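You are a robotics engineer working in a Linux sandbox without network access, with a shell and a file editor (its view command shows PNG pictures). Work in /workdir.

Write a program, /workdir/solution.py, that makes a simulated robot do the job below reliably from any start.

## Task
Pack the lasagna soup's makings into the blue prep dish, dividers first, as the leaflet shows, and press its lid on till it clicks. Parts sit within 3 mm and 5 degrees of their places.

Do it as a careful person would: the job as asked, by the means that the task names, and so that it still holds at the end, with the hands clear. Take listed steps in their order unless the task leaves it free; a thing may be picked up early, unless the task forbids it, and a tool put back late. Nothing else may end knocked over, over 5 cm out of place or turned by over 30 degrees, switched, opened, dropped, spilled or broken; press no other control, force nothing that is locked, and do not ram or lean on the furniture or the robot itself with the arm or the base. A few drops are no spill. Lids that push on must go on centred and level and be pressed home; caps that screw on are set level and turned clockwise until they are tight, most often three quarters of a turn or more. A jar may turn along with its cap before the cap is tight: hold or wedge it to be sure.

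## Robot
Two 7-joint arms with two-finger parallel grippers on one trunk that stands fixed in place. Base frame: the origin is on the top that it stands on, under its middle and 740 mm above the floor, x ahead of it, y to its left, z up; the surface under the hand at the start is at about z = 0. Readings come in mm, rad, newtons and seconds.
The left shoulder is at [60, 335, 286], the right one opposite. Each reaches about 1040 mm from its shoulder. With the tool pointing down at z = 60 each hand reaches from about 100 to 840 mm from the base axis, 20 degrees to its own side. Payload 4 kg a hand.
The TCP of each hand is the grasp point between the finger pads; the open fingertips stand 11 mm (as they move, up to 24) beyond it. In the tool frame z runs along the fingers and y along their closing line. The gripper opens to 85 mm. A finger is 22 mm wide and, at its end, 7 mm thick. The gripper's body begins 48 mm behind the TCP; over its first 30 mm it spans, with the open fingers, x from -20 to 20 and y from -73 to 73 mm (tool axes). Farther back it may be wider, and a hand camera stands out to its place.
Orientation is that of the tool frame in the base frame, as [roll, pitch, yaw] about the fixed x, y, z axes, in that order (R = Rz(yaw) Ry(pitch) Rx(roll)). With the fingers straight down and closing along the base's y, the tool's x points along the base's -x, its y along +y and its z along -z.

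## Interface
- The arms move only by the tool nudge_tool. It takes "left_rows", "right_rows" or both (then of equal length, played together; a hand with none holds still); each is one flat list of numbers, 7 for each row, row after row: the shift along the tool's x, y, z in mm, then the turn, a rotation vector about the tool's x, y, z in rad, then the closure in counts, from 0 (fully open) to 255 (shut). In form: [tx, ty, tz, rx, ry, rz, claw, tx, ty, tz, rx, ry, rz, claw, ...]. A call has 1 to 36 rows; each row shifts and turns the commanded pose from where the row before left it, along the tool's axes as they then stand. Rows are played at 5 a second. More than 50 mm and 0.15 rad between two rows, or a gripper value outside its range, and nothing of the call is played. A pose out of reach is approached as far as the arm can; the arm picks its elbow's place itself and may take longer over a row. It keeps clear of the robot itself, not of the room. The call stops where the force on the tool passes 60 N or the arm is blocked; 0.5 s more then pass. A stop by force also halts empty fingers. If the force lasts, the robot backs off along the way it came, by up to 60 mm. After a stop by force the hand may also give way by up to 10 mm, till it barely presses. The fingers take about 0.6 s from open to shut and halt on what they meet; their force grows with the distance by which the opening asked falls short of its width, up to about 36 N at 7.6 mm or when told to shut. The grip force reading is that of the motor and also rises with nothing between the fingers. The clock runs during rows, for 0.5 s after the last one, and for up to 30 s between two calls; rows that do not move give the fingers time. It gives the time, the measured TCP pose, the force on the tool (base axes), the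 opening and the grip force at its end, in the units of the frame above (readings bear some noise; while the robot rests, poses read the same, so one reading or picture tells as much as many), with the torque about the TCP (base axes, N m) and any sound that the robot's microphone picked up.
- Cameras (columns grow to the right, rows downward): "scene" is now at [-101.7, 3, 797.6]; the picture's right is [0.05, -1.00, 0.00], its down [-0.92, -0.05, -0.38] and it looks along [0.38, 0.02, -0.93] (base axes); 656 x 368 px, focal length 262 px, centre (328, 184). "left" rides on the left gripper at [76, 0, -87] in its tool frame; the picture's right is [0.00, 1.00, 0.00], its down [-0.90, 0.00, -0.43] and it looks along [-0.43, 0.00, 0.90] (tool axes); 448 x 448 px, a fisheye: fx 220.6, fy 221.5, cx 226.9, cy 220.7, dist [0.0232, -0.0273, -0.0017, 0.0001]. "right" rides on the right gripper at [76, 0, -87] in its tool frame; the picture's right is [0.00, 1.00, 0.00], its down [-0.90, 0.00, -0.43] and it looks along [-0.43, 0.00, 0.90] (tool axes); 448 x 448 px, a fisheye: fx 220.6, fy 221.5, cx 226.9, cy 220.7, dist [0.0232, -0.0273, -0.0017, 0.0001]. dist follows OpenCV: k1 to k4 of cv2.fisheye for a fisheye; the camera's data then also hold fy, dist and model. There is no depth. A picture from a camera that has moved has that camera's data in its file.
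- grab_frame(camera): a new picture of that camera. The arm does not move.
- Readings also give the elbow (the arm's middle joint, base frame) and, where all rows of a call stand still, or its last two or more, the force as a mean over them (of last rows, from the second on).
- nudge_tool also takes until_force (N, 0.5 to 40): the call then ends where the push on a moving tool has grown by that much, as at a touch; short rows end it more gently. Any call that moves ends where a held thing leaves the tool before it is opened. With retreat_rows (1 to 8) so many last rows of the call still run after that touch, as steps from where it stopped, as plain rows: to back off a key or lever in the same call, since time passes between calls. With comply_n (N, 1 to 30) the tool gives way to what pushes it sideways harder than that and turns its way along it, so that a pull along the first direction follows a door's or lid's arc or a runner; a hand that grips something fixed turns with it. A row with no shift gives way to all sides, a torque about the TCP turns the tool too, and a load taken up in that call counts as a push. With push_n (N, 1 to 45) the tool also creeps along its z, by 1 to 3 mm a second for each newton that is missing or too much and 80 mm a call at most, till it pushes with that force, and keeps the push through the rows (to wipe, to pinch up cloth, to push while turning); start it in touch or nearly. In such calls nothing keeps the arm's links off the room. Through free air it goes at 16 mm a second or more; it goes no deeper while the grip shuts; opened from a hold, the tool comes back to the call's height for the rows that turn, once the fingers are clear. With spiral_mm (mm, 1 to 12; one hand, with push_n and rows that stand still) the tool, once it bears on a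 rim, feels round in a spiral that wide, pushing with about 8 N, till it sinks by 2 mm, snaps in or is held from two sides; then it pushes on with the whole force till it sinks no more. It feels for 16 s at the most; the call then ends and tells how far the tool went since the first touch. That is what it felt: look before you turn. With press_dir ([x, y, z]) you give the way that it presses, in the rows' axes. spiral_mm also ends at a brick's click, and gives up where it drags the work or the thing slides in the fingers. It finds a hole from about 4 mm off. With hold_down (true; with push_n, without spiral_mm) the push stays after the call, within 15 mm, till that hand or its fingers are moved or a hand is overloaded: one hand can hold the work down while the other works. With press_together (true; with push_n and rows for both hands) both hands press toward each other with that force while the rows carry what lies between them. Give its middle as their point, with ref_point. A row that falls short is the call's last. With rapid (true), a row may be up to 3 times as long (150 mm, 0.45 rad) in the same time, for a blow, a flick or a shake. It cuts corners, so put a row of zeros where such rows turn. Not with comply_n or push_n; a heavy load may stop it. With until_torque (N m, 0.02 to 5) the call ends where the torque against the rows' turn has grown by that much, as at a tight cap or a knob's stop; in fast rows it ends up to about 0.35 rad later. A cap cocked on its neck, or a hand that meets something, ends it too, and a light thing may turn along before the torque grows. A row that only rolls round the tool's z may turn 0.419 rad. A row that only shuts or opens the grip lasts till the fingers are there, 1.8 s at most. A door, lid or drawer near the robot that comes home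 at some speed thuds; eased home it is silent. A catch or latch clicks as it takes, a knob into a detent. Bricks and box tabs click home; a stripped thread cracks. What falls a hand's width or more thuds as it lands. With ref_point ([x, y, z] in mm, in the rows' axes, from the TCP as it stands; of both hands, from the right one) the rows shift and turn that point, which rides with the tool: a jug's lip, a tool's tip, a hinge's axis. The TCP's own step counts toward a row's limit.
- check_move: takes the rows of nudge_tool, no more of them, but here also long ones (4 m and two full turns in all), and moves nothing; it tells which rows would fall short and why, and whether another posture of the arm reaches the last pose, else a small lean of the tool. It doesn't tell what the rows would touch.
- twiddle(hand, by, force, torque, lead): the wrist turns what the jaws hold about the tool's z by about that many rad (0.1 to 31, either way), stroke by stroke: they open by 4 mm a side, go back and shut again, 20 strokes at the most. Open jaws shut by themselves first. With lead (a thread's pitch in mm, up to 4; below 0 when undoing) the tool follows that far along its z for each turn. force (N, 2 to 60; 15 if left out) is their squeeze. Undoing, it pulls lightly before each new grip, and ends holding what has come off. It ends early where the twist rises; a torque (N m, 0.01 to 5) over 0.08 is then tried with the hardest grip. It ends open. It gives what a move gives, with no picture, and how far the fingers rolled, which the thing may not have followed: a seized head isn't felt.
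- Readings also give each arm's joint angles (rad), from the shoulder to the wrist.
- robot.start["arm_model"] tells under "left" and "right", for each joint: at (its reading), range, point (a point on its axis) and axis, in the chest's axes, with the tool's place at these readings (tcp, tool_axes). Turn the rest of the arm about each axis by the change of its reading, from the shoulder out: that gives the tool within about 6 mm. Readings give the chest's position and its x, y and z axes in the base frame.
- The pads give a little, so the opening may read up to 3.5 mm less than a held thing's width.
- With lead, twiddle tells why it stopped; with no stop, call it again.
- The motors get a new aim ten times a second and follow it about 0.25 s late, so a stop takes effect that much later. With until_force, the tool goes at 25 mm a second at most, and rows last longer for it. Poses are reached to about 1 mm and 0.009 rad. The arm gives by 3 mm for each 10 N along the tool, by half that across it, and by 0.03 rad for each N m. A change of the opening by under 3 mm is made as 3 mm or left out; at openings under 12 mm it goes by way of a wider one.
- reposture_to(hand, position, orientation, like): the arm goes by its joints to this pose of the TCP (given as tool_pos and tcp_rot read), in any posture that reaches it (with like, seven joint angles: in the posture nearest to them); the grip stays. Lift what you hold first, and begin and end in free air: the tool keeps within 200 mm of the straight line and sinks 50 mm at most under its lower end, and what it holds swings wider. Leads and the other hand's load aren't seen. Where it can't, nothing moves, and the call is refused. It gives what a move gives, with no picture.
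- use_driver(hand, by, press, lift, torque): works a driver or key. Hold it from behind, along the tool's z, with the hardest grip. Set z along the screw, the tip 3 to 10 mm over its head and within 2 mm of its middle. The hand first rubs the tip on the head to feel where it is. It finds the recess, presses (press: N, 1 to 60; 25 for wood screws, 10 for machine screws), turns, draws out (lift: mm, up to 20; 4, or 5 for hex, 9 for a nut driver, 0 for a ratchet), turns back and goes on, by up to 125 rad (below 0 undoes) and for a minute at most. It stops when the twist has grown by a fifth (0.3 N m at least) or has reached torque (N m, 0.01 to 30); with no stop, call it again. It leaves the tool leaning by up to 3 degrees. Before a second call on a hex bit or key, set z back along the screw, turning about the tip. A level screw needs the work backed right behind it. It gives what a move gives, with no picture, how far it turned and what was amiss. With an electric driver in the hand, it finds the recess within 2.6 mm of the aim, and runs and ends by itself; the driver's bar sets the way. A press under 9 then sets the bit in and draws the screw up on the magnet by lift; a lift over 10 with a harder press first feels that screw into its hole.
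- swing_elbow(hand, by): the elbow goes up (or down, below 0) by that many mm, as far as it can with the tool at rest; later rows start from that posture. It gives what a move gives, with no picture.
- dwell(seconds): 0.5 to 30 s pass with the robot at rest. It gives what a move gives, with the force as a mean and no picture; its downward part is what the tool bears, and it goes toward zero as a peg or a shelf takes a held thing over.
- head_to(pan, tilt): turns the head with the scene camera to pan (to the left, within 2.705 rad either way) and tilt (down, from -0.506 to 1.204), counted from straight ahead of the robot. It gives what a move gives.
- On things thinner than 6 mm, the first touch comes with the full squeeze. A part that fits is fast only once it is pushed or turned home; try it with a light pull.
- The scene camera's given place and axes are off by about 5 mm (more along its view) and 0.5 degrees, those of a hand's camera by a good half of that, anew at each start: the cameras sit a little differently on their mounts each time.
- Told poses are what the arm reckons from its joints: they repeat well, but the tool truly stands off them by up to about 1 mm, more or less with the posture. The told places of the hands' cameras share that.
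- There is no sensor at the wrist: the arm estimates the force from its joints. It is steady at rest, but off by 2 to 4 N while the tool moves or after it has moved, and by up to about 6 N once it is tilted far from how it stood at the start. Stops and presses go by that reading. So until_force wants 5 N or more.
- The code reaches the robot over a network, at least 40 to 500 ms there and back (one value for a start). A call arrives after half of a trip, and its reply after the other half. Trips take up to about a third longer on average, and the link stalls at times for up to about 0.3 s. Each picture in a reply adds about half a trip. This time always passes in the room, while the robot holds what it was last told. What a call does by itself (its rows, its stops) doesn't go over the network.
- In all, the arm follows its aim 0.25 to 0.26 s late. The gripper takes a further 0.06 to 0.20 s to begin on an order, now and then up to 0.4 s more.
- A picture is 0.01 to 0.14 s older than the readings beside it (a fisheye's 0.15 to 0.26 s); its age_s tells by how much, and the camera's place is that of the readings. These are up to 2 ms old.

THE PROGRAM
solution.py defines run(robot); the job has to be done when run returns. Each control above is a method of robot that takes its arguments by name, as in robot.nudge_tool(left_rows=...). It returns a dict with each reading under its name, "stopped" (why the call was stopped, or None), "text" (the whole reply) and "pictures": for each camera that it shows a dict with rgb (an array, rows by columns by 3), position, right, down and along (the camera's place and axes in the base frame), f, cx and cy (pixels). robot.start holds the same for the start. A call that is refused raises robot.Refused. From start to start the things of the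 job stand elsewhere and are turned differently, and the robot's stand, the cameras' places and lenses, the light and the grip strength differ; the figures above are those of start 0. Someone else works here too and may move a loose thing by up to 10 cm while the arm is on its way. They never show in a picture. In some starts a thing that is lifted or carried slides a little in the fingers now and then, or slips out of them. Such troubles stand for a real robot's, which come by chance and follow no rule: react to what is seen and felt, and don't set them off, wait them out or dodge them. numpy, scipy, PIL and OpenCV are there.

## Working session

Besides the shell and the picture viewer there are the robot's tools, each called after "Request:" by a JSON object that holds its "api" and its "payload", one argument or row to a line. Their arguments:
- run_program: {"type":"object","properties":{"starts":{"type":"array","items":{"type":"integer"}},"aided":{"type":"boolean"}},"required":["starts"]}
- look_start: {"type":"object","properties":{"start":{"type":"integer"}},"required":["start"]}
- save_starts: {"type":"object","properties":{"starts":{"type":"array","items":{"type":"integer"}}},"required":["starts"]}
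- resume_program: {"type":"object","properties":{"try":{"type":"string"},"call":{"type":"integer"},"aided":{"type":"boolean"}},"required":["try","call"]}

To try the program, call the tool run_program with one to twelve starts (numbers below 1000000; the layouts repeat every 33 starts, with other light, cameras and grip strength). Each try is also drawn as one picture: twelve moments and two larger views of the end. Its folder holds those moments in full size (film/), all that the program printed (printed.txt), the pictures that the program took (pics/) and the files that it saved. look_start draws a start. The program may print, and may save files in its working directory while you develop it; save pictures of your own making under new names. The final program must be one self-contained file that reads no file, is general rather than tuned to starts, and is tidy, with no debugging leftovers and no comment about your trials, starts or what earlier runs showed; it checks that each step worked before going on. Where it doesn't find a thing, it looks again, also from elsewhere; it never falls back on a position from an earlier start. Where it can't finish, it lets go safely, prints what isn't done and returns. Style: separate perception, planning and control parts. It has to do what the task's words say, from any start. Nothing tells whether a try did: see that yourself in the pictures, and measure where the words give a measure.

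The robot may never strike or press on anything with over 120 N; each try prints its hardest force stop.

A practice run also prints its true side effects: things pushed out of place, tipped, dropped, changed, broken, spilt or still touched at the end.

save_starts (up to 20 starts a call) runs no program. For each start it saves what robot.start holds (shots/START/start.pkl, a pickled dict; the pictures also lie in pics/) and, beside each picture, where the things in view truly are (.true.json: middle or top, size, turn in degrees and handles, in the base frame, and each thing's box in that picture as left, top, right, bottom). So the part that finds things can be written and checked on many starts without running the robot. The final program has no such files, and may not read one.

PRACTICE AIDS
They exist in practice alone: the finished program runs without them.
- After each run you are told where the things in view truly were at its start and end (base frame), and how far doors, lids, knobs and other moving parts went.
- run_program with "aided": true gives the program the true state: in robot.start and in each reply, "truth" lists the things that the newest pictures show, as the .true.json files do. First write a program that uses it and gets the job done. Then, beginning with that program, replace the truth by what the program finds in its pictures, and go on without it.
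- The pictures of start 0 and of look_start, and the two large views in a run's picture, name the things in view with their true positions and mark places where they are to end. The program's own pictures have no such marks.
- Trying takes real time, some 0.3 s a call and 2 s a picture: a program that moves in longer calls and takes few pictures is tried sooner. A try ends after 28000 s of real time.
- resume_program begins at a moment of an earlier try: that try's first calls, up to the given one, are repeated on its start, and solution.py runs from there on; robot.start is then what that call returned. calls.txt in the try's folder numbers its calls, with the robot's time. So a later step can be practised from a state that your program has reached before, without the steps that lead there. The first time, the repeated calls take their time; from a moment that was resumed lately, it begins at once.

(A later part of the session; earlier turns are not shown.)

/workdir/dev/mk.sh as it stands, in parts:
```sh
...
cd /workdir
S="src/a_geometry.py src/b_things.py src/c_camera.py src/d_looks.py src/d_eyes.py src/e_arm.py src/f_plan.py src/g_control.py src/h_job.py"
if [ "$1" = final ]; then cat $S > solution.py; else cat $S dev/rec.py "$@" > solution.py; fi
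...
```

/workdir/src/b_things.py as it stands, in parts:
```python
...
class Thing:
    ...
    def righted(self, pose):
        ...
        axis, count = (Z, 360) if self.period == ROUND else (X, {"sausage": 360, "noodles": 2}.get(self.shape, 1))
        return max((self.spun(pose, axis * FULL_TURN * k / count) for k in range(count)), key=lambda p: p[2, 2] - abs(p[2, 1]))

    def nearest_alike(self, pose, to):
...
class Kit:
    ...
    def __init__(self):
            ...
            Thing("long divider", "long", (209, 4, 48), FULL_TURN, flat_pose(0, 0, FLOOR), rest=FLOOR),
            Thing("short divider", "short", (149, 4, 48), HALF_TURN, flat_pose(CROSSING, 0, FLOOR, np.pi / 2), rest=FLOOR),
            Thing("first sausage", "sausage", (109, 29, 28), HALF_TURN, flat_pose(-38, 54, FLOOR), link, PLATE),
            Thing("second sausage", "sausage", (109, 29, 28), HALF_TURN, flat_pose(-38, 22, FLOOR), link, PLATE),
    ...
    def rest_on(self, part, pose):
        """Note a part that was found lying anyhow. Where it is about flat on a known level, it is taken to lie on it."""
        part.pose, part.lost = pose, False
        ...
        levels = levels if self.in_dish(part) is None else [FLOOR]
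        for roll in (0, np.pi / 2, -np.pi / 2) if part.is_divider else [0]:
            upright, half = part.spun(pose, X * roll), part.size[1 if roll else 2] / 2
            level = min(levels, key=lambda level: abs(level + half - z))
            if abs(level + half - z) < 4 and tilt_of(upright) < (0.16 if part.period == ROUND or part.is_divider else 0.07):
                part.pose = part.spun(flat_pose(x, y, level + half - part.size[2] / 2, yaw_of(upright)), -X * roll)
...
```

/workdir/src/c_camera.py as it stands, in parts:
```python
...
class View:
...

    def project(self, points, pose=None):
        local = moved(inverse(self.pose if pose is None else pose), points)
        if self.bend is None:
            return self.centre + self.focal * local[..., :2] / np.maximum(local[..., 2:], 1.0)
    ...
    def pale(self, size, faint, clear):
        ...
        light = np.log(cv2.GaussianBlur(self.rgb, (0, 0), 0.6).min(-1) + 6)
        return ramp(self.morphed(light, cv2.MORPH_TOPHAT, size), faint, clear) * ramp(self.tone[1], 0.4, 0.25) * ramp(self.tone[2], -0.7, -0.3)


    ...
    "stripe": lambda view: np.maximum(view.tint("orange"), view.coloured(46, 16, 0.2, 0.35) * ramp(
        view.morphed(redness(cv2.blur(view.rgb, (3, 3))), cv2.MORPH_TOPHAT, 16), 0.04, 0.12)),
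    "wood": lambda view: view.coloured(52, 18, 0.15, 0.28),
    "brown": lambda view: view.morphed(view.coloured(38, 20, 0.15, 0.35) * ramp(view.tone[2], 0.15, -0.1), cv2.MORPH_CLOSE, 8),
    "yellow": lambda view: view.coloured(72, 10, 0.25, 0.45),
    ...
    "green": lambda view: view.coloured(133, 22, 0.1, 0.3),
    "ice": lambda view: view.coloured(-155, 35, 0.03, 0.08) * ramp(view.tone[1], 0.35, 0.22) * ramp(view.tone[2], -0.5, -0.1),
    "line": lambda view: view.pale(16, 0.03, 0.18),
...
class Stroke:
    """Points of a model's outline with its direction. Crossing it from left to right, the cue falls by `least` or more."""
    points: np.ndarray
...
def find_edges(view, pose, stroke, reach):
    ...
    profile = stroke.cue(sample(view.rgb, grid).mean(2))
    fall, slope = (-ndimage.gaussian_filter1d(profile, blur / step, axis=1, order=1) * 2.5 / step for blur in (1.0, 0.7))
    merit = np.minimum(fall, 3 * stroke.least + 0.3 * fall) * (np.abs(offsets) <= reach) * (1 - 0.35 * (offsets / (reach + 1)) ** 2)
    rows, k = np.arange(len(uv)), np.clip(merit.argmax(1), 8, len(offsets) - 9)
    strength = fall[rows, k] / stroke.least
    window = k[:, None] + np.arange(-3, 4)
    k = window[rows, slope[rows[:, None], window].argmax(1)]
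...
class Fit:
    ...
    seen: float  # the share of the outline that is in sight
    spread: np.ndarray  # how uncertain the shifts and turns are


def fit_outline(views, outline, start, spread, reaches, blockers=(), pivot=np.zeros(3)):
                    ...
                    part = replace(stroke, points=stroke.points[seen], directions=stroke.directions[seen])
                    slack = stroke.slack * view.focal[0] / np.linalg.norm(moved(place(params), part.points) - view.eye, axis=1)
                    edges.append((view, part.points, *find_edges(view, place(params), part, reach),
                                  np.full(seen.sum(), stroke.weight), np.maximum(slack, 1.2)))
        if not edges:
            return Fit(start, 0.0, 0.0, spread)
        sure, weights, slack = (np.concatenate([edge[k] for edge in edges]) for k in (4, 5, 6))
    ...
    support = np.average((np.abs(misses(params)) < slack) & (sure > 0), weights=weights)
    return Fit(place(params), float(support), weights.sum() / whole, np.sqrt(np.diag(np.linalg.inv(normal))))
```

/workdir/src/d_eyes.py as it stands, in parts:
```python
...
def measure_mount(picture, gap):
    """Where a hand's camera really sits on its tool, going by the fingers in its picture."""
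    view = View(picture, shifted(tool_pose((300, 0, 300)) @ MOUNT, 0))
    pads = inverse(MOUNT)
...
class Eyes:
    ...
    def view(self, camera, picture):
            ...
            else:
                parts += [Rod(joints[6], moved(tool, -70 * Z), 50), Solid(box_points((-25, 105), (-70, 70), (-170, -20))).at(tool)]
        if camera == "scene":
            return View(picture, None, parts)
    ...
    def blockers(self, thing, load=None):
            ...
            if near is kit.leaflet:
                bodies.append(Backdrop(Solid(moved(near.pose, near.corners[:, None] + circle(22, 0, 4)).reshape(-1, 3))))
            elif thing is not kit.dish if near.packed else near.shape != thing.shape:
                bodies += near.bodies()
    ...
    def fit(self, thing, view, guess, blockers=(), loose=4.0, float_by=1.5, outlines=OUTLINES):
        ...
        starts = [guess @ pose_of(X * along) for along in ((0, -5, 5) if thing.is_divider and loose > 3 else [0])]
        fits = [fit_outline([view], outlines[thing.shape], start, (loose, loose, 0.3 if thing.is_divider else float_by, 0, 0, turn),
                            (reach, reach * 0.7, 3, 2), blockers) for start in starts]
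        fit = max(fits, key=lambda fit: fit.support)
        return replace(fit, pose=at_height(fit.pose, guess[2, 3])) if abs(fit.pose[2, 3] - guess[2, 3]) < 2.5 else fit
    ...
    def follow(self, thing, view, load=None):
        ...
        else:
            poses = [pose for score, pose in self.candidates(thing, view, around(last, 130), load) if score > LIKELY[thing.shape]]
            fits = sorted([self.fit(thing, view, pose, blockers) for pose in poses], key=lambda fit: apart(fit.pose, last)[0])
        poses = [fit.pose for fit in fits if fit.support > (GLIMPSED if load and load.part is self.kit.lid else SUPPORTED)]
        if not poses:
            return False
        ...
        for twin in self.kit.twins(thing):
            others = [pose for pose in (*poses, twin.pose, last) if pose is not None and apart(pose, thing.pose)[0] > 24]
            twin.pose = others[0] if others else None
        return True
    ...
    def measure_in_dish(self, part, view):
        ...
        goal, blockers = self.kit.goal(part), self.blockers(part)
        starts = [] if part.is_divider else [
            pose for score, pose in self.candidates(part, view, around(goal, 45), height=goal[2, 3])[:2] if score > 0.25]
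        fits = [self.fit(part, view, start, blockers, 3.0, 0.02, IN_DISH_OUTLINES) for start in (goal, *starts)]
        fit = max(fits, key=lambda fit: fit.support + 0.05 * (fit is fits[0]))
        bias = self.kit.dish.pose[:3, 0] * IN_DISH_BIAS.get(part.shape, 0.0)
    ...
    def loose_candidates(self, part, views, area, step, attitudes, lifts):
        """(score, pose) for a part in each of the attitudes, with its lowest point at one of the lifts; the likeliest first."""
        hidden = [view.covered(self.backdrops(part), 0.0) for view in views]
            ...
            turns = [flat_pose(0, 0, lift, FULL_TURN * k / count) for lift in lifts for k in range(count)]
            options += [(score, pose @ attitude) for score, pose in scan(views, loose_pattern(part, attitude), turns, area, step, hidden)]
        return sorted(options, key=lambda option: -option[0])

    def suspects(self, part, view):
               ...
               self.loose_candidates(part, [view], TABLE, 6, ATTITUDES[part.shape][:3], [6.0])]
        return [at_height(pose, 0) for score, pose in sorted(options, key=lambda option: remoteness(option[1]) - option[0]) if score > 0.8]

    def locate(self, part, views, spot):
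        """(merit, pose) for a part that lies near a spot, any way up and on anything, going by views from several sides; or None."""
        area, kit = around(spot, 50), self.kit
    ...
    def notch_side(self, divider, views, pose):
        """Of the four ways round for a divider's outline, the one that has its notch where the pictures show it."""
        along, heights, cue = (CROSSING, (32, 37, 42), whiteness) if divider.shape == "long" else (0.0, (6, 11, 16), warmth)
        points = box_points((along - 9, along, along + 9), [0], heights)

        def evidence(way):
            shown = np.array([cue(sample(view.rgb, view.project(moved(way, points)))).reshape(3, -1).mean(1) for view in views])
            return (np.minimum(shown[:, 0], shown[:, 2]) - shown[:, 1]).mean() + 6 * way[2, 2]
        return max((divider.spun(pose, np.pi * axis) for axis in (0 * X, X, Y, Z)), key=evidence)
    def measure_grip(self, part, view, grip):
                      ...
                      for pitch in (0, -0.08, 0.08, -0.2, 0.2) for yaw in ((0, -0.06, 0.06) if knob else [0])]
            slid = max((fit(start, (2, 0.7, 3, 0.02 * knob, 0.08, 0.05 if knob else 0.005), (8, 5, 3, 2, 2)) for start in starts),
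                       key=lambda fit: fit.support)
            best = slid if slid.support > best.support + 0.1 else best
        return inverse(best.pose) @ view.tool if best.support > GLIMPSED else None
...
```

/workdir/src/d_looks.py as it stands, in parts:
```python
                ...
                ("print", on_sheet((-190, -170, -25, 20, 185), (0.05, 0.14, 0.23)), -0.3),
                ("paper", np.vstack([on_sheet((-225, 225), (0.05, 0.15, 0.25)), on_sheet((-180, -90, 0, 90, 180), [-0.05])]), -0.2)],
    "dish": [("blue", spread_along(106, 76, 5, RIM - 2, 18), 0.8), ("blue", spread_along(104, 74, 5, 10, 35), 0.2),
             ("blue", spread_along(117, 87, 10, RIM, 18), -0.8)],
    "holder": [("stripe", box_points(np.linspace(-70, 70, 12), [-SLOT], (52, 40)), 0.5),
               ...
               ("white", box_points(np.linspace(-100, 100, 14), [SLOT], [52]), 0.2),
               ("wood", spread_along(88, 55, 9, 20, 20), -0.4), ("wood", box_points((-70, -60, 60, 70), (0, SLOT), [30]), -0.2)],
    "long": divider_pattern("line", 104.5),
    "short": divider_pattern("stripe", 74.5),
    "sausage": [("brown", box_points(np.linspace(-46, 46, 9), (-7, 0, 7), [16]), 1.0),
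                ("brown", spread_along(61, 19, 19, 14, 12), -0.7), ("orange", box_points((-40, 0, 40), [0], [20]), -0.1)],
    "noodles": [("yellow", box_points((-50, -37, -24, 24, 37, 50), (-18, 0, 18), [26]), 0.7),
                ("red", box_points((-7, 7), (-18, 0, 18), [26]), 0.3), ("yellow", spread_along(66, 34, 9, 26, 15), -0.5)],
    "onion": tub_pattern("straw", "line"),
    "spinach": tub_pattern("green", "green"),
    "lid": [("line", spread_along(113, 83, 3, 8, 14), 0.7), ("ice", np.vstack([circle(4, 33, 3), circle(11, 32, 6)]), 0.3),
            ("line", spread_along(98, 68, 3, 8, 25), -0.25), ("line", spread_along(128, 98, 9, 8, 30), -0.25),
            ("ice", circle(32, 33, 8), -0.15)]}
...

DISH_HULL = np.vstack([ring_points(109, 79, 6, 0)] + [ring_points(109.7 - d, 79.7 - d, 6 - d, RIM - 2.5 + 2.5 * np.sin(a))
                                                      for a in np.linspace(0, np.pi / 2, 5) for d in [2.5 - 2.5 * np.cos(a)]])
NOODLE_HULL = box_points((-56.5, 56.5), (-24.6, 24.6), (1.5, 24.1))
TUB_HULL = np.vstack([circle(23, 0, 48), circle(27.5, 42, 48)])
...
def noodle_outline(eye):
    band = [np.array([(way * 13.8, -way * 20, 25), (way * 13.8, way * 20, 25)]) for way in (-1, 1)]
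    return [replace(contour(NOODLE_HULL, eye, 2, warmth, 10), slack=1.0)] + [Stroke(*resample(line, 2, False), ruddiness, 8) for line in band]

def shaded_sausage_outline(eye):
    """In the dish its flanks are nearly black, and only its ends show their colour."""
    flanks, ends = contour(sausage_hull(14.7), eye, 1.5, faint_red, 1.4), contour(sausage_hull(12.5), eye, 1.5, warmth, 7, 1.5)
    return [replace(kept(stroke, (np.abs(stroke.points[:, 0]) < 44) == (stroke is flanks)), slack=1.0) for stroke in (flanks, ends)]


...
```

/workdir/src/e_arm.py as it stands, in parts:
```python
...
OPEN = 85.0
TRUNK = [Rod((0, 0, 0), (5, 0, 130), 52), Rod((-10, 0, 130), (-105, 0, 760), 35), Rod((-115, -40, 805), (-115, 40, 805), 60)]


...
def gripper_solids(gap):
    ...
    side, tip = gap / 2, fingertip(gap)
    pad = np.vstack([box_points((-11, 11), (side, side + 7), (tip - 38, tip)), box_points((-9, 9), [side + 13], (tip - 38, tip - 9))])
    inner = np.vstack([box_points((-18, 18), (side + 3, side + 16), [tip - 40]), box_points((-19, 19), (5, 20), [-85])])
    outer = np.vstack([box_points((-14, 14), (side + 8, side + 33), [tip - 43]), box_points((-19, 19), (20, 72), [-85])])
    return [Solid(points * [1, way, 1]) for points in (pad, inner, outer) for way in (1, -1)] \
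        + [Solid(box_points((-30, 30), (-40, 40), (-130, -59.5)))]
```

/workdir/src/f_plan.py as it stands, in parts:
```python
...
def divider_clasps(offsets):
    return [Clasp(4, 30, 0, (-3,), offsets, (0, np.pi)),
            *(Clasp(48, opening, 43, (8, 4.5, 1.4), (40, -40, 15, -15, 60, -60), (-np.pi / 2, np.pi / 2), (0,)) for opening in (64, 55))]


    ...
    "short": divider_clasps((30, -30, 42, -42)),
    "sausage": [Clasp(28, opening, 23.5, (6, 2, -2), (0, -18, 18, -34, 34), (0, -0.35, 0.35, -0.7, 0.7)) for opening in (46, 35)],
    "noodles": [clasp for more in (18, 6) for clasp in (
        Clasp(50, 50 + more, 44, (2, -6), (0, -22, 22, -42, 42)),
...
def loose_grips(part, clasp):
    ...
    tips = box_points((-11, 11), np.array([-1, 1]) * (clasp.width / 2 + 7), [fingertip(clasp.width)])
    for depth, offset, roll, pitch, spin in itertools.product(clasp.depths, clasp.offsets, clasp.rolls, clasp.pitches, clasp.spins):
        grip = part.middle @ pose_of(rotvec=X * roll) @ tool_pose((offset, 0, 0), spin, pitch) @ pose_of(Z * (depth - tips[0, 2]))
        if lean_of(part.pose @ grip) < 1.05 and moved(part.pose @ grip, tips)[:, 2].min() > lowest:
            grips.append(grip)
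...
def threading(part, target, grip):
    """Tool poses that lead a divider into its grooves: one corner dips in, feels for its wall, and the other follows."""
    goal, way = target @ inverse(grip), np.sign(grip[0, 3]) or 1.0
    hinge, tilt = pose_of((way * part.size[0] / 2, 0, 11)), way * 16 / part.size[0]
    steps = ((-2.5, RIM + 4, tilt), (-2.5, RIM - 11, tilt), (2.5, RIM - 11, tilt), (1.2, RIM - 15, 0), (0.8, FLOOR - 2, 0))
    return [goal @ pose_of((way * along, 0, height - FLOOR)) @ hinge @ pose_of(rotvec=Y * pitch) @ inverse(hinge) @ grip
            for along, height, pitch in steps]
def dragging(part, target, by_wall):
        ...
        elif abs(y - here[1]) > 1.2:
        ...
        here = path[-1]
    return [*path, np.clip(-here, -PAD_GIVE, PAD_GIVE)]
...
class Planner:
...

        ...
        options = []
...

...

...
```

```bash
cd /workdir/dev; cat > tidy1.py <<'EOF'
from ed import sub
def S(f, *pairs):
    for a, b in zip(pairs[::2], pairs[1::2]):
        sub(f, a, b)

S('b_things',
'''        return max((self.spun(pose, axis * FULL_TURN * k / count) for k in range(count)), key=lambda p: p[2, 2] - abs(p[2, 1]))
''','''        alike = [self.spun(pose, axis * FULL_TURN * k / count) for k in range(count)]
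        return max(alike, key=lambda p: p[2, 2] - abs(p[2, 1]))
''',
'''flat_pose(CROSSING, 0, FLOOR, np.pi / 2), rest=FLOOR),''', '''flat_pose(CROSSING, 0, FLOOR, np.pi / 2),
                  rest=FLOOR),''',
'''"""Note a part that was found lying anyhow. Where it is about flat on a known level, it is taken to lie on it."""''',
'''"""Note a part that was found lying anyhow. If it is about flat on a known level, it is taken to lie there."""''',
'''        for roll in (0, np.pi / 2, -np.pi / 2) if part.is_divider else [0]:
''','''        most_tilt = 0.16 if part.period == ROUND or part.is_divider else 0.07
        for roll in (0, np.pi / 2, -np.pi / 2) if part.is_divider else [0]:
''',
'''tilt_of(upright) < (0.16 if part.period == ROUND or part.is_divider else 0.07):''', '''tilt_of(upright) < most_tilt:''')

S('c_camera',
'''    def project(self, points, pose=None):
        local = moved(inverse(self.pose if pose is None else pose), points)
''','''    def project(self, points):
        local = moved(inverse(self.pose), points)
''',
'''        return ramp(self.morphed(light, cv2.MORPH_TOPHAT, size), faint, clear) * ramp(self.tone[1], 0.4, 0.25) * ramp(self.tone[2], -0.7, -0.3)
''','''        lighter = ramp(self.morphed(light, cv2.MORPH_TOPHAT, size), faint, clear)
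        return lighter * ramp(self.tone[1], 0.4, 0.25) * ramp(self.tone[2], -0.7, -0.3)
''',
'''view.morphed(view.coloured(38, 20, 0.15, 0.35) * ramp(view.tone[2], 0.15, -0.1), cv2.MORPH_CLOSE, 8),''',
'''view.morphed(
        view.coloured(38, 20, 0.15, 0.35) * ramp(view.tone[2], 0.15, -0.1), cv2.MORPH_CLOSE, 8),''',
'''view.coloured(-155, 35, 0.03, 0.08) * ramp(view.tone[1], 0.35, 0.22) * ramp(view.tone[2], -0.5, -0.1),''',
'''(
        view.coloured(-155, 35, 0.03, 0.08) * ramp(view.tone[1], 0.35, 0.22) * ramp(view.tone[2], -0.5, -0.1)),''',
'''"""Points of a model's outline with its direction. Crossing it from left to right, the cue falls by `least` or more."""''',
'''"""Points of a model's outline with its direction. From its left to its right the cue falls by `least` or more."""''',
'''    fall, slope = (-ndimage.gaussian_filter1d(profile, blur / step, axis=1, order=1) * 2.5 / step for blur in (1.0, 0.7))
    merit = np.minimum(fall, 3 * stroke.least + 0.3 * fall) * (np.abs(offsets) <= reach) * (1 - 0.35 * (offsets / (reach + 1)) ** 2)
''','''    fall, slope = (-ndimage.gaussian_filter1d(profile, blur / step, axis=1, order=1) * 2.5 / step
                   for blur in (1.0, 0.7))
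    nearness = (np.abs(offsets) <= reach) * (1 - 0.35 * (offsets / (reach + 1)) ** 2)
    merit = np.minimum(fall, 3 * stroke.least + 0.3 * fall) * nearness
''',
'''    spread: np.ndarray  # how uncertain the shifts and turns are
''','',
'''                    slack = stroke.slack * view.focal[0] / np.linalg.norm(moved(place(params), part.points) - view.eye, axis=1)
''','''                    distances = np.linalg.norm(moved(place(params), part.points) - view.eye, axis=1)
                    slack = stroke.slack * view.focal[0] / distances
''',
'Fit(start, 0.0, 0.0, spread)','Fit(start, 0.0, 0.0)',
', weights.sum() / whole, np.sqrt(np.diag(np.linalg.inv(normal))))',', weights.sum() / whole)')

S('d_eyes',
'View(picture, shifted(tool_pose((300, 0, 300)) @ MOUNT, 0))','View(picture, tool_pose((300, 0, 300)) @ MOUNT)',
'''moved(tool, -70 * Z), 50), Solid(box_points''','''moved(tool, -70 * Z), 50),
                          Solid(box_points''',
'''                bodies.append(Backdrop(Solid(moved(near.pose, near.corners[:, None] + circle(22, 0, 4)).reshape(-1, 3))))
''','''                grown = moved(near.pose, near.corners[:, None] + circle(22, 0, 4))
                bodies.append(Backdrop(Solid(grown.reshape(-1, 3))))
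''',
'''        return [Backdrop(body) for near in self.kit.known([part]) if near.shape == part.shape for body in near.bodies()] \\
''','''        twins = [near for near in self.kit.known([part]) if near.shape == part.shape]
        return [Backdrop(body) for twin in twins for body in twin.bodies()] \\
''',
'''        fits = [fit_outline([view], outlines[thing.shape], start, (loose, loose, 0.3 if thing.is_divider else float_by, 0, 0, turn),
                            (reach, reach * 0.7, 3, 2), blockers) for start in starts]
''','''        spread = (loose, loose, 0.3 if thing.is_divider else float_by, 0, 0, turn)
        fits = [fit_outline([view], outlines[thing.shape], start, spread, (reach, reach * 0.7, 3, 2), blockers)
                for start in starts]
''',
'''            poses = [pose for score, pose in self.candidates(thing, view, around(last, 130), load) if score > LIKELY[thing.shape]]
            fits = sorted([self.fit(thing, view, pose, blockers) for pose in poses], key=lambda fit: apart(fit.pose, last)[0])
        poses = [fit.pose for fit in fits if fit.support > (GLIMPSED if load and load.part is self.kit.lid else SUPPORTED)]
''','''            fits = [self.fit(thing, view, pose, blockers)
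                    for score, pose in self.candidates(thing, view, around(last, 130), load)
                    if score > LIKELY[thing.shape]]
            fits.sort(key=lambda fit: apart(fit.pose, last)[0])
        least = GLIMPSED if load and load.part is self.kit.lid else SUPPORTED
        poses = [fit.pose for fit in fits if fit.support > least]
''',
'''(*poses, twin.pose, last) if pose is not None''','''(*poses, twin.pose, last)
                      if pose is not None''',
'''        starts = [] if part.is_divider else [
            pose for score, pose in self.candidates(part, view, around(goal, 45), height=goal[2, 3])[:2] if score > 0.25]
        fits = [self.fit(part, view, start, blockers, 3.0, 0.02, IN_DISH_OUTLINES) for start in (goal, *starts)]
''','''        others = [] if part.is_divider else self.candidates(part, view, around(goal, 45), height=goal[2, 3])[:2]
        starts = [goal] + [pose for score, pose in others if score > 0.25]
        fits = [self.fit(part, view, start, blockers, 3.0, 0.02, IN_DISH_OUTLINES) for start in starts]
''',
'''"""(score, pose) for a part in each of the attitudes, with its lowest point at one of the lifts; the likeliest first."""''',
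'''"""(score, pose) for a part in each attitude, its lowest point at one of the lifts; the likeliest first."""''',
'''            options += [(score, pose @ attitude) for score, pose in scan(views, loose_pattern(part, attitude), turns, area, step, hidden)]
''','''            peaks = scan(views, loose_pattern(part, attitude), turns, area, step, hidden)
            options += [(score, pose @ attitude) for score, pose in peaks]
''',
'''        return [at_height(pose, 0) for score, pose in sorted(options, key=lambda option: remoteness(option[1]) - option[0]) if score > 0.8]
''','''        options.sort(key=lambda option: remoteness(option[1]) - option[0])
        return [at_height(pose, 0) for score, pose in options if score > 0.8]
''',
'''"""(merit, pose) for a part that lies near a spot, any way up and on anything, going by views from several sides; or None."""''',
'''"""(merit, pose) for a part that lies anyhow near a spot, going by views from several sides; or None."""''',
'''        guesses = [pose for score, pose in self.loose_candidates(part, views, area, 4, ATTITUDES[part.shape], LIFTS)[:8] if score > 0.15] \\
            + [pose for view in views for score, pose in self.candidates(part, view, area)[:1] if score > LIKELY[part.shape]] \\
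''','''        fallen = self.loose_candidates(part, views, area, 4, ATTITUDES[part.shape], LIFTS)[:8]
        upright = [option for view in views for option in self.candidates(part, view, area)[:1]]
        guesses = [pose for score, pose in fallen if score > 0.15] \\
            + [pose for score, pose in upright if score > LIKELY[part.shape]] \\
''',
'''        along, heights, cue = (CROSSING, (32, 37, 42), whiteness) if divider.shape == "long" else (0.0, (6, 11, 16), warmth)
''','''        notches = {"long": (CROSSING, (32, 37, 42), whiteness), "short": (0.0, (6, 11, 16), warmth)}
        along, heights, cue = notches[divider.shape]
''',
'''.reshape(3, -1).mean(1) for view in views])''','''.reshape(3, -1).mean(1)
                              for view in views])''',
'''            slid = max((fit(start, (2, 0.7, 3, 0.02 * knob, 0.08, 0.05 if knob else 0.005), (8, 5, 3, 2, 2)) for start in starts),
                       key=lambda fit: fit.support)
''','''            spread = (2, 0.7, 3, 0.02 * knob, 0.08, 0.05 if knob else 0.005)
            slid = max((fit(start, spread, (8, 5, 3, 2, 2)) for start in starts), key=lambda fit: fit.support)
''')

S('d_looks',
'''                ("paper", np.vstack([on_sheet((-225, 225), (0.05, 0.15, 0.25)), on_sheet((-180, -90, 0, 90, 180), [-0.05])]), -0.2)],
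''','''                ("paper", np.vstack([on_sheet((-225, 225), (0.05, 0.15, 0.25)),
                                     on_sheet((-180, -90, 0, 90, 180), [-0.05])]), -0.2)],
''',
'''20, 20), -0.4), ("wood",''','''20, 20), -0.4),
               ("wood",''',
'''14, 12), -0.7), ("orange",''','''14, 12), -0.7),
                ("orange",''',
'''[26]), 0.3), ("yellow",''','''[26]), 0.3),
                ("yellow",''',
'''8, 14), 0.7), ("ice",''','''8, 14), 0.7),
            ("ice",''',
'''DISH_HULL = np.vstack([ring_points(109, 79, 6, 0)] + [ring_points(109.7 - d, 79.7 - d, 6 - d, RIM - 2.5 + 2.5 * np.sin(a))
                                                      for a in np.linspace(0, np.pi / 2, 5) for d in [2.5 - 2.5 * np.cos(a)]])
''','''def rounded_rim(angle):
    """The loop on the dish's rim that lies this far round its rounding."""
    inset = 2.5 - 2.5 * np.cos(angle)
    return ring_points(109.7 - inset, 79.7 - inset, 6 - inset, RIM - 2.5 + 2.5 * np.sin(angle))


DISH_HULL = np.vstack([ring_points(109, 79, 6, 0), *map(rounded_rim, np.linspace(0, np.pi / 2, 5))])
''',
'''slack=1.0)] + [Stroke(*resample(line, 2, False), ruddiness, 8) for line in band]''','''slack=1.0)] \\
        + [Stroke(*resample(line, 2, False), ruddiness, 8) for line in band]''',
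'''    flanks, ends = contour(sausage_hull(14.7), eye, 1.5, faint_red, 1.4), contour(sausage_hull(12.5), eye, 1.5, warmth, 7, 1.5)
    return [replace(kept(stroke, (np.abs(stroke.points[:, 0]) < 44) == (stroke is flanks)), slack=1.0) for stroke in (flanks, ends)]
''','''    flanks = replace(contour(sausage_hull(14.7), eye, 1.5, faint_red, 1.4), slack=1.0)
    ends = replace(contour(sausage_hull(12.5), eye, 1.5, warmth, 7, 1.5), slack=1.0)
    return [kept(flanks, np.abs(flanks.points[:, 0]) < 44), kept(ends, np.abs(ends.points[:, 0]) >= 44)]
''')

S('e_arm',
'''760), 35), Rod((-115''','''760), 35),
         Rod((-115''',
'''(tip - 38, tip)), box_points(''','''(tip - 38, tip)),
                     box_points(''',
'''[tip - 43]), box_points(''','''[tip - 43]),
                       box_points(''')

S('f_plan',
'''    return [Clasp(4, 30, 0, (-3,), offsets, (0, np.pi)),
            *(Clasp(48, opening, 43, (8, 4.5, 1.4), (40, -40, 15, -15, 60, -60), (-np.pi / 2, np.pi / 2), (0,)) for opening in (64, 55))]
''','''    by_edges = [Clasp(48, opening, 43, (8, 4.5, 1.4), (40, -40, 15, -15, 60, -60), (-np.pi / 2, np.pi / 2), (0,))
                for opening in (64, 55)]
    return [Clasp(4, 30, 0, (-3,), offsets, (0, np.pi)), *by_edges]
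''',
'''(0, -0.35, 0.35, -0.7, 0.7)) for opening in (46, 35)],''','''(0, -0.35, 0.35, -0.7, 0.7))
                for opening in (46, 35)],''',
'''    for depth, offset, roll, pitch, spin in itertools.product(clasp.depths, clasp.offsets, clasp.rolls, clasp.pitches, clasp.spins):
        grip = part.middle @ pose_of(rotvec=X * roll) @ tool_pose((offset, 0, 0), spin, pitch) @ pose_of(Z * (depth - tips[0, 2]))
''','''    choices = itertools.product(clasp.depths, clasp.offsets, clasp.rolls, clasp.pitches, clasp.spins)
    for depth, offset, roll, pitch, spin in choices:
        towards = part.middle @ pose_of(rotvec=X * roll) @ tool_pose((offset, 0, 0), spin, pitch)
        grip = towards @ pose_of(Z * (depth - tips[0, 2]))
''',
'''"""Tool poses that lead a divider into its grooves: one corner dips in, feels for its wall, and the other follows."""''',
'''"""Tool poses that lead a divider into its grooves: a corner dips in and feels for its wall, the other follows."""''',
'''(2.5, RIM - 11, tilt), (1.2,''','''(2.5, RIM - 11, tilt),
             (1.2,''',
'''min((k + 0.5) / count, 1)]) for k in range(count + 1)]''','''min((k + 0.5) / count, 1)])
                     for k in range(count + 1)]''',
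'''        idle_tool, idle_joints, _ = self.arms[other(hand)].forward(self.posture_of(other(hand)) if idle is None else idle)
''','''        idle = self.posture_of(other(hand)) if idle is None else idle
        idle_tool, idle_joints, _ = self.arms[other(hand)].forward(idle)
''',
'''"""Postures at the high poses (poses by twists) from which the tool can go straight to the low ones, and their costs."""''',
'''"""Postures (poses by twists) at the high poses, from which the tool gets straight to the low ones; and costs."""''',
'''        puts = np.array([release_pose(part, self.kit.dish.pose @ place, grip) for grip in grips for place in places_for(part)])
''','''        goals = [self.kit.dish.pose @ place for place in places_for(part)]
        puts = np.array([release_pose(part, goal, grip) for grip in grips for goal in goals])
''',
'''hand_balls(handling.width + 4), [part, *self.kit.filled_dish()])''','''hand_balls(handling.width + 4),
                                                [part, *self.kit.filled_dish()])''',
'''                options.append((table.min(), Plan(hand, grips[g], sources[s], first[g, s * len(TWISTS) + table.argmin()], opening)))
''','''                posture = first[g, s * len(TWISTS) + table.argmin()]
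                options.append((table.min(), Plan(hand, grips[g], sources[s], posture, opening)))
''',
'''        costs = 3 * np.maximum(max(part.size) / 2 + 45 - room, 0) + 0.3 * np.linalg.norm(spots[:, :2] - near, axis=1) \\
            + 0.3 * np.abs(np.linalg.norm(spots, axis=1) - 430) + np.maximum(spots[:, :2] @ among[:, :2].T + among[:, 2], 0).max(1)
''','''        outside = np.maximum(spots[:, :2] @ among[:, :2].T + among[:, 2], 0).max(1)
        costs = 3 * np.maximum(max(part.size) / 2 + 45 - room, 0) + 0.3 * np.linalg.norm(spots[:, :2] - near, axis=1) \\
            + 0.3 * np.abs(np.linalg.norm(spots, axis=1) - 430) + outside
''',
'''part.corners)[:, 2].min(), (moved(attitude @ grip''','''part.corners)[:, 2].min(),
                     (moved(attitude @ grip''',
'''@ attitude for spot in self.free_spots(part, near)''','''@ attitude
                         for spot in self.free_spots(part, near)''',
'''"""A flat pose to which a part can be dragged straight, and in which a hand gets to it; else one in the freest direction."""''',
'''"""A flat pose to drag a part straight to, in which a hand gets to it; else one in the freest direction."""''',
'''        here = flat_pose(*(part.pose @ part.middle)[:2, 3], 0, yaw_of(self.kit.dish.pose if part.period == ROUND else part.pose))
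''','''        yaw = yaw_of(self.kit.dish.pose if part.period == ROUND else part.pose)
        here = flat_pose(*(part.pose @ part.middle)[:2, 3], 0, yaw)
        spare = [0, 0, 0, 4 if self.kit.in_dish(part) is None else 0]
''',
'''            ways = sorted([way for way in ways if crowding(distance * way) < most], key=lambda way: crowding(distance * way, 40))
''','''            ways = [way for way in ways if crowding(distance * way) < most]
            ways.sort(key=lambda way: crowding(distance * way, 40))
''',
'''clasp.balls + [0, 0, 0, 4 * (self.kit.in_dish(part) is None)], [part]):''','''clasp.balls + spare, [part]):''',
'''        poses = np.array([pose_of(spot, turn) @ inverse(part.middle) for turn in Rotation.random(600, random_state=0).as_rotvec()])
''','''        poses = np.array([pose_of(spot, turn) @ inverse(part.middle)
                          for turn in Rotation.random(600, random_state=0).as_rotvec()])
''',
'''            some = poses[(gives[:, 2] < 0.1) & (takes[:, 2] < 0.1) & (gives[:, 1] * inwards > 0.3) & (takes[:, 1] * inwards < -0.3)]
''','''            from_own_sides = (gives[:, 1] * inwards > 0.3) & (takes[:, 1] * inwards < -0.3)
            some = poses[(gives[:, 2] < 0.1) & (takes[:, 2] < 0.1) & from_own_sides]
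''')

S('h_job',
'''"""Bring a hand to one of the high poses, from which it can go on to the low one; gives the hand and the index."""''',
'''"""Bring a hand to one of the high poses, from which it can go on to the low one; gives hand and index."""''',
'''        self.eyes.search([thing for thing in self.kit.things if not thing.is_divider], [self.eyes.look("scene"), *self.eyes.first_views])
''','''        views = [self.eyes.look("scene"), *self.eyes.first_views]
        self.eyes.search([thing for thing in self.kit.things if not thing.is_divider], views)
''',
'''"""Look for a part, any way up: around where it was, then all over the table. A doubtful sighting counts last."""''',
'''"""Look for a part, any way up: around where it was, then all over the table. Doubtful sightings count last."""''',
'''        poses = list(self.planner.resting_poses(load.part, load.grip, load.fingers.width + 4, body.tool(load.hand)[:2, 3]))
''','''        here = body.tool(load.hand)[:2, 3]
        poses = list(self.planner.resting_poses(load.part, load.grip, load.fingers.width + 4, here))
''',
'''top - 5 + fingertip(0)) for stop in dragging''','''top - 5 + fingertip(0))
                for stop in dragging''',
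'''        on_rim = dish.pose @ pose_of((0, 77.5, RIM - FLOOR) if load.part.shape == "long" else (77.5, 0, RIM - FLOOR)) @ load.place
''','''        aside = Y if load.part.shape == "long" else X
        on_rim = dish.pose @ pose_of(77.5 * aside + (RIM - FLOOR) * Z) @ load.place
''',
'''self.eyes.follow(self.kit.dish, view) or part is self.kit.lid else None''','''self.eyes.follow(self.kit.dish, view) else None''',
'''            goal = self.kit.goal(part) if part.period else at_height(self.kit.dish.pose @ pose_of(part.place[:3, 3]), FLOOR)
''','''            goal = self.kit.dish.pose @ (part.place if part.period else pose_of(part.place[:3, 3]))
''')
EOF
python tidy1.py && cd .. && awk 'length>120 {print FILENAME":"FNR": "$0}' src/*.py; grep -n "\.spread\|project(.*,.*pose)" src/*.py | head; dev/mk.sh final; grep -n "dish.pose = \|note(" src/*.py | head -30
```

```text
src/f_plan.py:230:         """Postures (poses by twists) at the high poses, from which the tool gets straight to the low ones; and costs."""
2249 solution.py
src/b_things.py:151:    def note(self, thing, pose):
src/d_eyes.py:127:                kit.note(thing, self.fit(thing, view, pose, (), 25.0, 0.02).pose if thing is kit.leaflet else pose)
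src/d_eyes.py:149:        self.kit.note(thing, poses[0])
src/g_control.py:44:    def note(self, readings):
src/g_control.py:55:        self.note(self.robot.head_to(pan=pan, tilt=tilt))
src/g_control.py:74:        done = self.note(self.robot.nudge_tool(**self.rows(hand, target, step), **options))
src/g_control.py:95:            self.note(self.robot.nudge_tool(**self.still(hand, count), push_n=push, press_dir=down))
src/g_control.py:105:            self.note(self.robot.nudge_tool(**self.still(hand, 2)))
src/g_control.py:111:            done = self.note(self.robot.reposture_to(
src/g_control.py:122:        self.note(self.robot.dwell(seconds=0.5))
```

```bash
cd /workdir/dev; python - <<'EOF'
from ed import sub
sub('f_plan','"""Postures (poses by twists) at the high poses, from which the tool gets straight to the low ones; and costs."""','"""Postures (poses by twists) at the high poses, from which the tool gets to the low ones, and their costs."""')
EOF
cd ..; dev/mk.sh final; awk 'length>120' solution.py | wc -l; python - <<'EOF'
import importlib.util, numpy as np, glob
def load(d):
    names="a_geometry b_things c_camera d_looks d_eyes e_arm f_plan g_control h_job".split()
    src="".join(open(f"/workdir/{d}/{n}.py").read() for n in names)
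    import types,sys
    m=types.ModuleType(d); sys.modules[d]=m; exec(compile(src,d,'exec'),m.__dict__); return m
a,b=load('src_old3'),load('src')
print(np.abs(a.DISH_HULL-b.DISH_HULL).max())
eye=np.array([30,40,200.])
for s,t in zip(a.shaded_sausage_outline(eye),b.shaded_sausage_outline(eye)): print(np.abs(s.points-t.points).max(), s.slack,t.slack,s.weight,t.weight,s.least,t.least)
print(a.CLASPS['long']==a.CLASPS['long'], [vars(c) for c in a.CLASPS['long']]==[vars(c) for c in b.CLASPS['long']])
EOF
ls runs | tail -3; ls runs/$(ls runs | tail -1) | head; cat dev/lay.py | head -30
```

```text
2249 solution.py
0
0.0
0.0 1.0 1.0 1.0 1.0 1.4 1.4
0.0 1.0 1.0 1.5 1.5 7 7
True True
045_start60
045_start61
045_start62
calls.txt
film
film.png
pics
printed.txt
rec.pkl
solution.py
import json,glob,pickle
def truth(s):
    T={}
    for f in sorted(glob.glob(f'/workdir/shots/{s}/pics/*.true.json'),key=lambda f:'scene' not in f):
        for t in json.load(open(f))['things']:
            n=t['name']
            if n=='browned sausage':
                if n in T and T[n]['centre']!=t['centre']: n+='2'
            T.setdefault(n,t)
    return T
if __name__=='__main__':
  for s in range(33):
    T=truth(s)
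    print(s,' '.join(f"{k}({T[n]['centre'][0]:.0f},{T[n]['centre'][1]:.0f},{T[n]['yaw']:.0f})" if n in T else k+'?' for k,n in (('D','prep dish'),('H','long divider'),('h','short divider'),('P','oblong plate'),('N','lasagna noodle bundle'),('O','onion tub'),('S','spinach tub'),('L','dish lid'),('F','leaflet'))))
```

Request:
{"api": "run_program", "payload": {
  "starts": [200,205,210,215,220,225],
  "aided": false
}}

```text
start 200: the program ran to its end; ended at 677 s after 375 calls; force stops 0; side effects: none; picture: runs/046_start200/film.png
truly, at the start (base frame, mm): prep dish middle [332.0, 134.0, 29.0], turned 3.0 degrees; long divider middle [231.0, -149.0, 30.0], turned -80.0 degrees; short divider middle [183.0, -157.0, 30.0], turned -80.0 degrees; browned sausage middle [467.0, 461.0, 19.0], turned -87.0 degrees; browned sausage middle [517.0, 461.0, 19.0], turned -92.0 degrees; lasagna noodle bundle middle [250.0, 444.0, 13.0], turned -48.0 degrees; onion tub middle [362.0, 325.0, 21.0], turned 37.0 degrees; spinach tub middle [480.0, 278.0, 21.0], turned 145.0 degrees; dish lid middle [557.0, -257.0, 17.0], turned -167.0 degrees; oblong plate middle [492.0, 461.0, 6.0], turned -90.0 degrees; divider holder middle [207.0, -153.0, 10.0], turned -80.0 degrees; leaflet middle [671.0, 100.0, 133.0], turned -81.0 degrees
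truly, at the end (base frame, mm): prep dish middle [334.0, 135.0, 29.0], turned 3.0 degrees; long divider middle [333.0, 134.0, 30.0], turned 3.0 degrees; short divider middle [364.0, 136.0, 30.0], turned -87.0 degrees; browned sausage middle [294.0, 186.0, 20.0], turned -177.0 degrees; browned sausage middle [294.0, 156.0, 20.0], turned -178.0 degrees; lasagna noodle bundle middle [298.0, 96.0, 19.0], turned 3.0 degrees; onion tub middle [399.0, 176.0, 27.0], turned 25.0 degrees; spinach tub middle [403.0, 100.0, 27.0], turned 79.0 degrees; dish lid middle [334.0, 135.0, 67.0], turned -178.0 degrees; leaflet middle [671.0, 100.0, 133.0], turned -81.0 degrees; divider holder middle [207.0, -153.0, 10.0], turned -80.0 degrees; oblong plate middle [492.0, 461.0, 6.0], turned -90.0 degrees
first sausage: the left arm was stopped on its way
first sausage: it is not in the fingers
second sausage: the left arm was stopped on its way
second sausage: it is not in the fingers
All is packed and the lid is on.

start 205: the program ran to its end; ended at 337 s after 214 calls; force stops 0; side effects: none; picture: runs/046_start205/film.png
truly, at the start (base frame, mm): prep dish middle [372.0, -66.0, 29.0], turned -75.0 degrees; long divider middle [294.0, -331.0, 30.0], turned -101.0 degrees; short divider middle [247.0, -322.0, 30.0], turned -101.0 degrees; browned sausage middle [339.0, 208.0, 19.0], turned -74.0 degrees; browned sausage middle [388.0, 219.0, 19.0], turned -79.0 degrees; lasagna noodle bundle middle [164.0, -57.0, 13.0], turned 103.0 degrees; onion tub middle [137.0, 141.0, 21.0], turned 94.0 degrees; spinach tub middle [189.0, 60.0, 21.0], turned 23.0 degrees; dish lid middle [485.0, -435.0, 17.0], turned 18.0 degrees; divider holder middle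 [270.0, -326.0, 10.0], turned -101.0 degrees; oblong plate middle [363.0, 213.0, 6.0], turned -77.0 degrees; leaflet middle [703.0, -23.0, 133.0], turned -90.0 degrees
truly, at the end (base frame, mm): prep dish middle [372.0, -66.0, 29.0], turned -75.0 degrees; long divider middle [373.0, -66.0, 30.0], turned -75.0 degrees; short divider middle [380.0, -95.0, 30.0], turned -165.0 degrees; browned sausage middle [383.0, -23.0, 20.0], turned -75.0 degrees; browned sausage middle [416.0, -16.0, 20.0], turned -76.0 degrees; lasagna noodle bundle middle [324.0, -39.0, 19.0], turned 105.0 degrees; onion tub middle [427.0, -121.0, 27.0], turned 4.0 degrees; spinach tub middle [353.0, -140.0, 27.0], turned 23.0 degrees; dish lid middle [372.0, -66.0, 67.0], turned 105.0 degrees; divider holder middle [270.0, -326.0, 10.0], turned -101.0 degrees; oblong plate middle [363.0, 213.0, 6.0], turned -77.0 degrees; leaflet middle [703.0, -23.0, 133.0], turned -90.0 degrees
All is packed and the lid is on.

start 210: the program ran to its end; ended at 353 s after 217 calls; force stops 0; side effects: none; picture: runs/046_start210/film.png
truly, at the start (base frame, mm): prep dish middle [147.0, 74.0, 29.0], turned -87.0 degrees; long divider middle [252.0, -328.0, 30.0], turned -117.0 degrees; short divider middle [209.0, -306.0, 30.0], turned -117.0 degrees; browned sausage middle [438.0, 357.0, 19.0], turned -121.0 degrees; browned sausage middle [480.0, 330.0, 19.0], turned -126.0 degrees; lasagna noodle bundle middle [146.0, 428.0, 13.0], turned 163.0 degrees; onion tub middle [382.0, 76.0, 21.0], turned -4.0 degrees; spinach tub middle [245.0, 259.0, 21.0], turned 109.0 degrees; dish lid middle [481.0, -363.0, 17.0], turned 9.0 degrees; leaflet middle [614.0, 3.0,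 133.0], turned -93.0 degrees; oblong plate middle [459.0, 343.0, 6.0], turned -124.0 degrees; divider holder middle [230.0, -317.0, 10.0], turned -117.0 degrees
truly, at the end (base frame, mm): prep dish middle [148.0, 75.0, 29.0], turned -87.0 degrees; long divider middle [149.0, 75.0, 30.0], turned -87.0 degrees; short divider middle [151.0, 45.0, 30.0], turned -177.0 degrees; browned sausage middle [200.0, 116.0, 20.0], turned -87.0 degrees; browned sausage middle [167.0, 115.0, 20.0], turned 94.0 degrees; lasagna noodle bundle middle [108.0, 111.0, 19.0], turned 93.0 degrees; onion tub middle [190.0, 10.0, 27.0], turned -45.0 degrees; spinach tub middle [114.0, 5.0, 27.0], turned 37.0 degrees; dish lid middle [148.0, 75.0, 67.0], turned 94.0 degrees; divider holder middle [230.0, -317.0, 10.0], turned -117.0 degrees
All is packed and the lid is on.

start 215: the program ran to its end; ended at 439 s after 243 calls; force stops 0; side effects: none; picture: runs/046_start215/film.png
truly, at the start (base frame, mm): prep dish middle [359.0, 191.0, 29.0], turned -176.0 degrees; long divider middle [301.0, -218.0, 30.0], turned -113.0 degrees; short divider middle [257.0, -200.0, 30.0], turned -113.0 degrees; browned sausage middle [466.0, 424.0, 19.0], turned -85.0 degrees; browned sausage middle [516.0, 426.0, 19.0], turned -90.0 degrees; lasagna noodle bundle middle [302.0, 375.0, 13.0], turned -144.0 degrees; onion tub middle [299.0, 0.0, 21.0], turned -166.0 degrees; spinach tub middle [162.0, 295.0, 21.0], turned -77.0 degrees; dish lid middle [613.0, -194.0, 17.0], turned 169.0 degrees; oblong plate middle [491.0, 425.0, 6.0], turned -88.0 degrees; divider holder middle [279.0, -209.0, 10.0], turned -113.0 degrees; leaflet middle [693.0, 153.0, 133.0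], turned -93.0 degrees
truly, at the end (base frame, mm): prep dish middle [358.0, 191.0, 29.0], turned -176.0 degrees; long divider middle [358.0, 191.0, 30.0], turned -176.0 degrees; short divider middle [328.0, 189.0, 30.0], turned -86.0 degrees; browned sausage middle [397.0, 172.0, 20.0], turned -176.0 degrees; browned sausage middle [399.0, 140.0, 20.0], turned -176.0 degrees; lasagna noodle bundle middle [393.0, 230.0, 19.0], turned -177.0 degrees; onion tub middle [293.0, 149.0, 27.0], turned -148.0 degrees; spinach tub middle [288.0, 223.0, 27.0], turned -31.0 degrees; dish lid middle [358.0, 191.0, 67.0], turned -176.0 degrees; oblong plate middle [491.0, 425.0, 6.0], turned -88.0 degrees; leaflet middle [693.0, 153.0, 133.0], turned -93.0 degrees; divider holder middle [279.0, -209.0, 10.0], turned -113.0 degrees
All is packed and the lid is on.

start 220: the program ran to its end; ended at 433 s after 220 calls; force stops 0; side effects: none; picture: runs/046_start220/film.png
truly, at the start (base frame, mm): prep dish middle [411.0, 114.0, 29.0], turned -93.0 degrees; long divider middle [166.0, -160.0, 30.0], turned -97.0 degrees; short divider middle [118.0, -154.0, 30.0], turned -97.0 degrees; browned sausage middle [428.0, 434.0, 19.0], turned -98.0 degrees; browned sausage middle [477.0, 424.0, 19.0], turned -103.0 degrees; lasagna noodle bundle middle [216.0, 503.0, 13.0], turned -23.0 degrees; onion tub middle [277.0, 206.0, 21.0], turned -9.0 degrees; spinach tub middle [175.0, 374.0, 21.0], turned -110.0 degrees; dish lid middle [338.0, -175.0, 17.0], turned 104.0 degrees; oblong plate middle [452.0, 429.0, 6.0], turned -101.0 degrees; leaflet middle [660.0, 67.0, 133.0], turned -85.0 degrees; divider holder middle [142.0, -157.0, 10.0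], turned -97.0 degrees
truly, at the end (base frame, mm): prep dish middle [411.0, 115.0, 29.0], turned -93.0 degrees; long divider middle [411.0, 115.0, 30.0], turned -93.0 degrees; short divider middle [409.0, 85.0, 30.0], turned -3.0 degrees; browned sausage middle [435.0, 151.0, 20.0], turned -93.0 degrees; browned sausage middle [468.0, 149.0, 20.0], turned -93.0 degrees; lasagna noodle bundle middle [376.0, 154.0, 19.0], turned -93.0 degrees; onion tub middle [444.0, 44.0, 27.0], turned -148.0 degrees; spinach tub middle [368.0, 49.0, 27.0], turned -127.0 degrees; dish lid middle [411.0, 115.0, 67.0], turned 87.0 degrees; leaflet middle [660.0, 67.0, 133.0], turned -85.0 degrees; oblong plate middle [452.0, 429.0, 6.0], turned -101.0 degrees; divider holder middle [142.0, -157.0, 10.0], turned -97.0 degrees
All is packed and the lid is on.

start 225: the program ran to its end; ended at 438 s after 261 calls; force stops 0; side effects: none; picture: runs/046_start225/film.png
truly, at the start (base frame, mm): prep dish middle [298.0, -17.0, 29.0], turned -79.0 degrees; long divider middle [253.0, -317.0, 30.0], turned -113.0 degrees; short divider middle [209.0, -298.0, 30.0], turned -113.0 degrees; browned sausage middle [315.0, 375.0, 19.0], turned -90.0 degrees; browned sausage middle [365.0, 372.0, 19.0], turned -95.0 degrees; lasagna noodle bundle middle [320.0, 198.0, 13.0], turned -98.0 degrees; onion tub middle [189.0, 351.0, 21.0], turned -126.0 degrees; spinach tub middle [101.0, 21.0, 21.0], turned -133.0 degrees; dish lid middle [436.0, -400.0, 17.0], turned -4.0 degrees; leaflet middle [636.0, 3.0, 133.0], turned -85.0 degrees; divider holder middle [231.0, -307.0, 10.0], turned -113.0 degrees; oblong plate middle [340.0, 373.0, 6.0], turned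 -93.0 degrees
truly, at the end (base frame, mm): prep dish middle [298.0, -20.0, 29.0], turned -79.0 degrees; long divider middle [298.0, -20.0, 30.0], turned -79.0 degrees; short divider middle [304.0, -49.0, 30.0], turned -169.0 degrees; browned sausage middle [345.0, 29.0, 20.0], turned -80.0 degrees; browned sausage middle [312.0, 21.0, 20.0], turned -79.0 degrees; lasagna noodle bundle middle [253.0, 8.0, 19.0], turned -80.0 degrees; onion tub middle [347.0, -80.0, 27.0], turned -40.0 degrees; spinach tub middle [274.0, -93.0, 27.0], turned 133.0 degrees; dish lid middle [298.0, -20.0, 67.0], turned 101.0 degrees; divider holder middle [231.0, -307.0, 10.0], turned -113.0 degrees; leaflet middle [636.0, 3.0, 133.0], turned -85.0 degrees; oblong plate middle [340.0, 373.0, 6.0], turned -93.0 degrees
All is packed and the lid is on.
```

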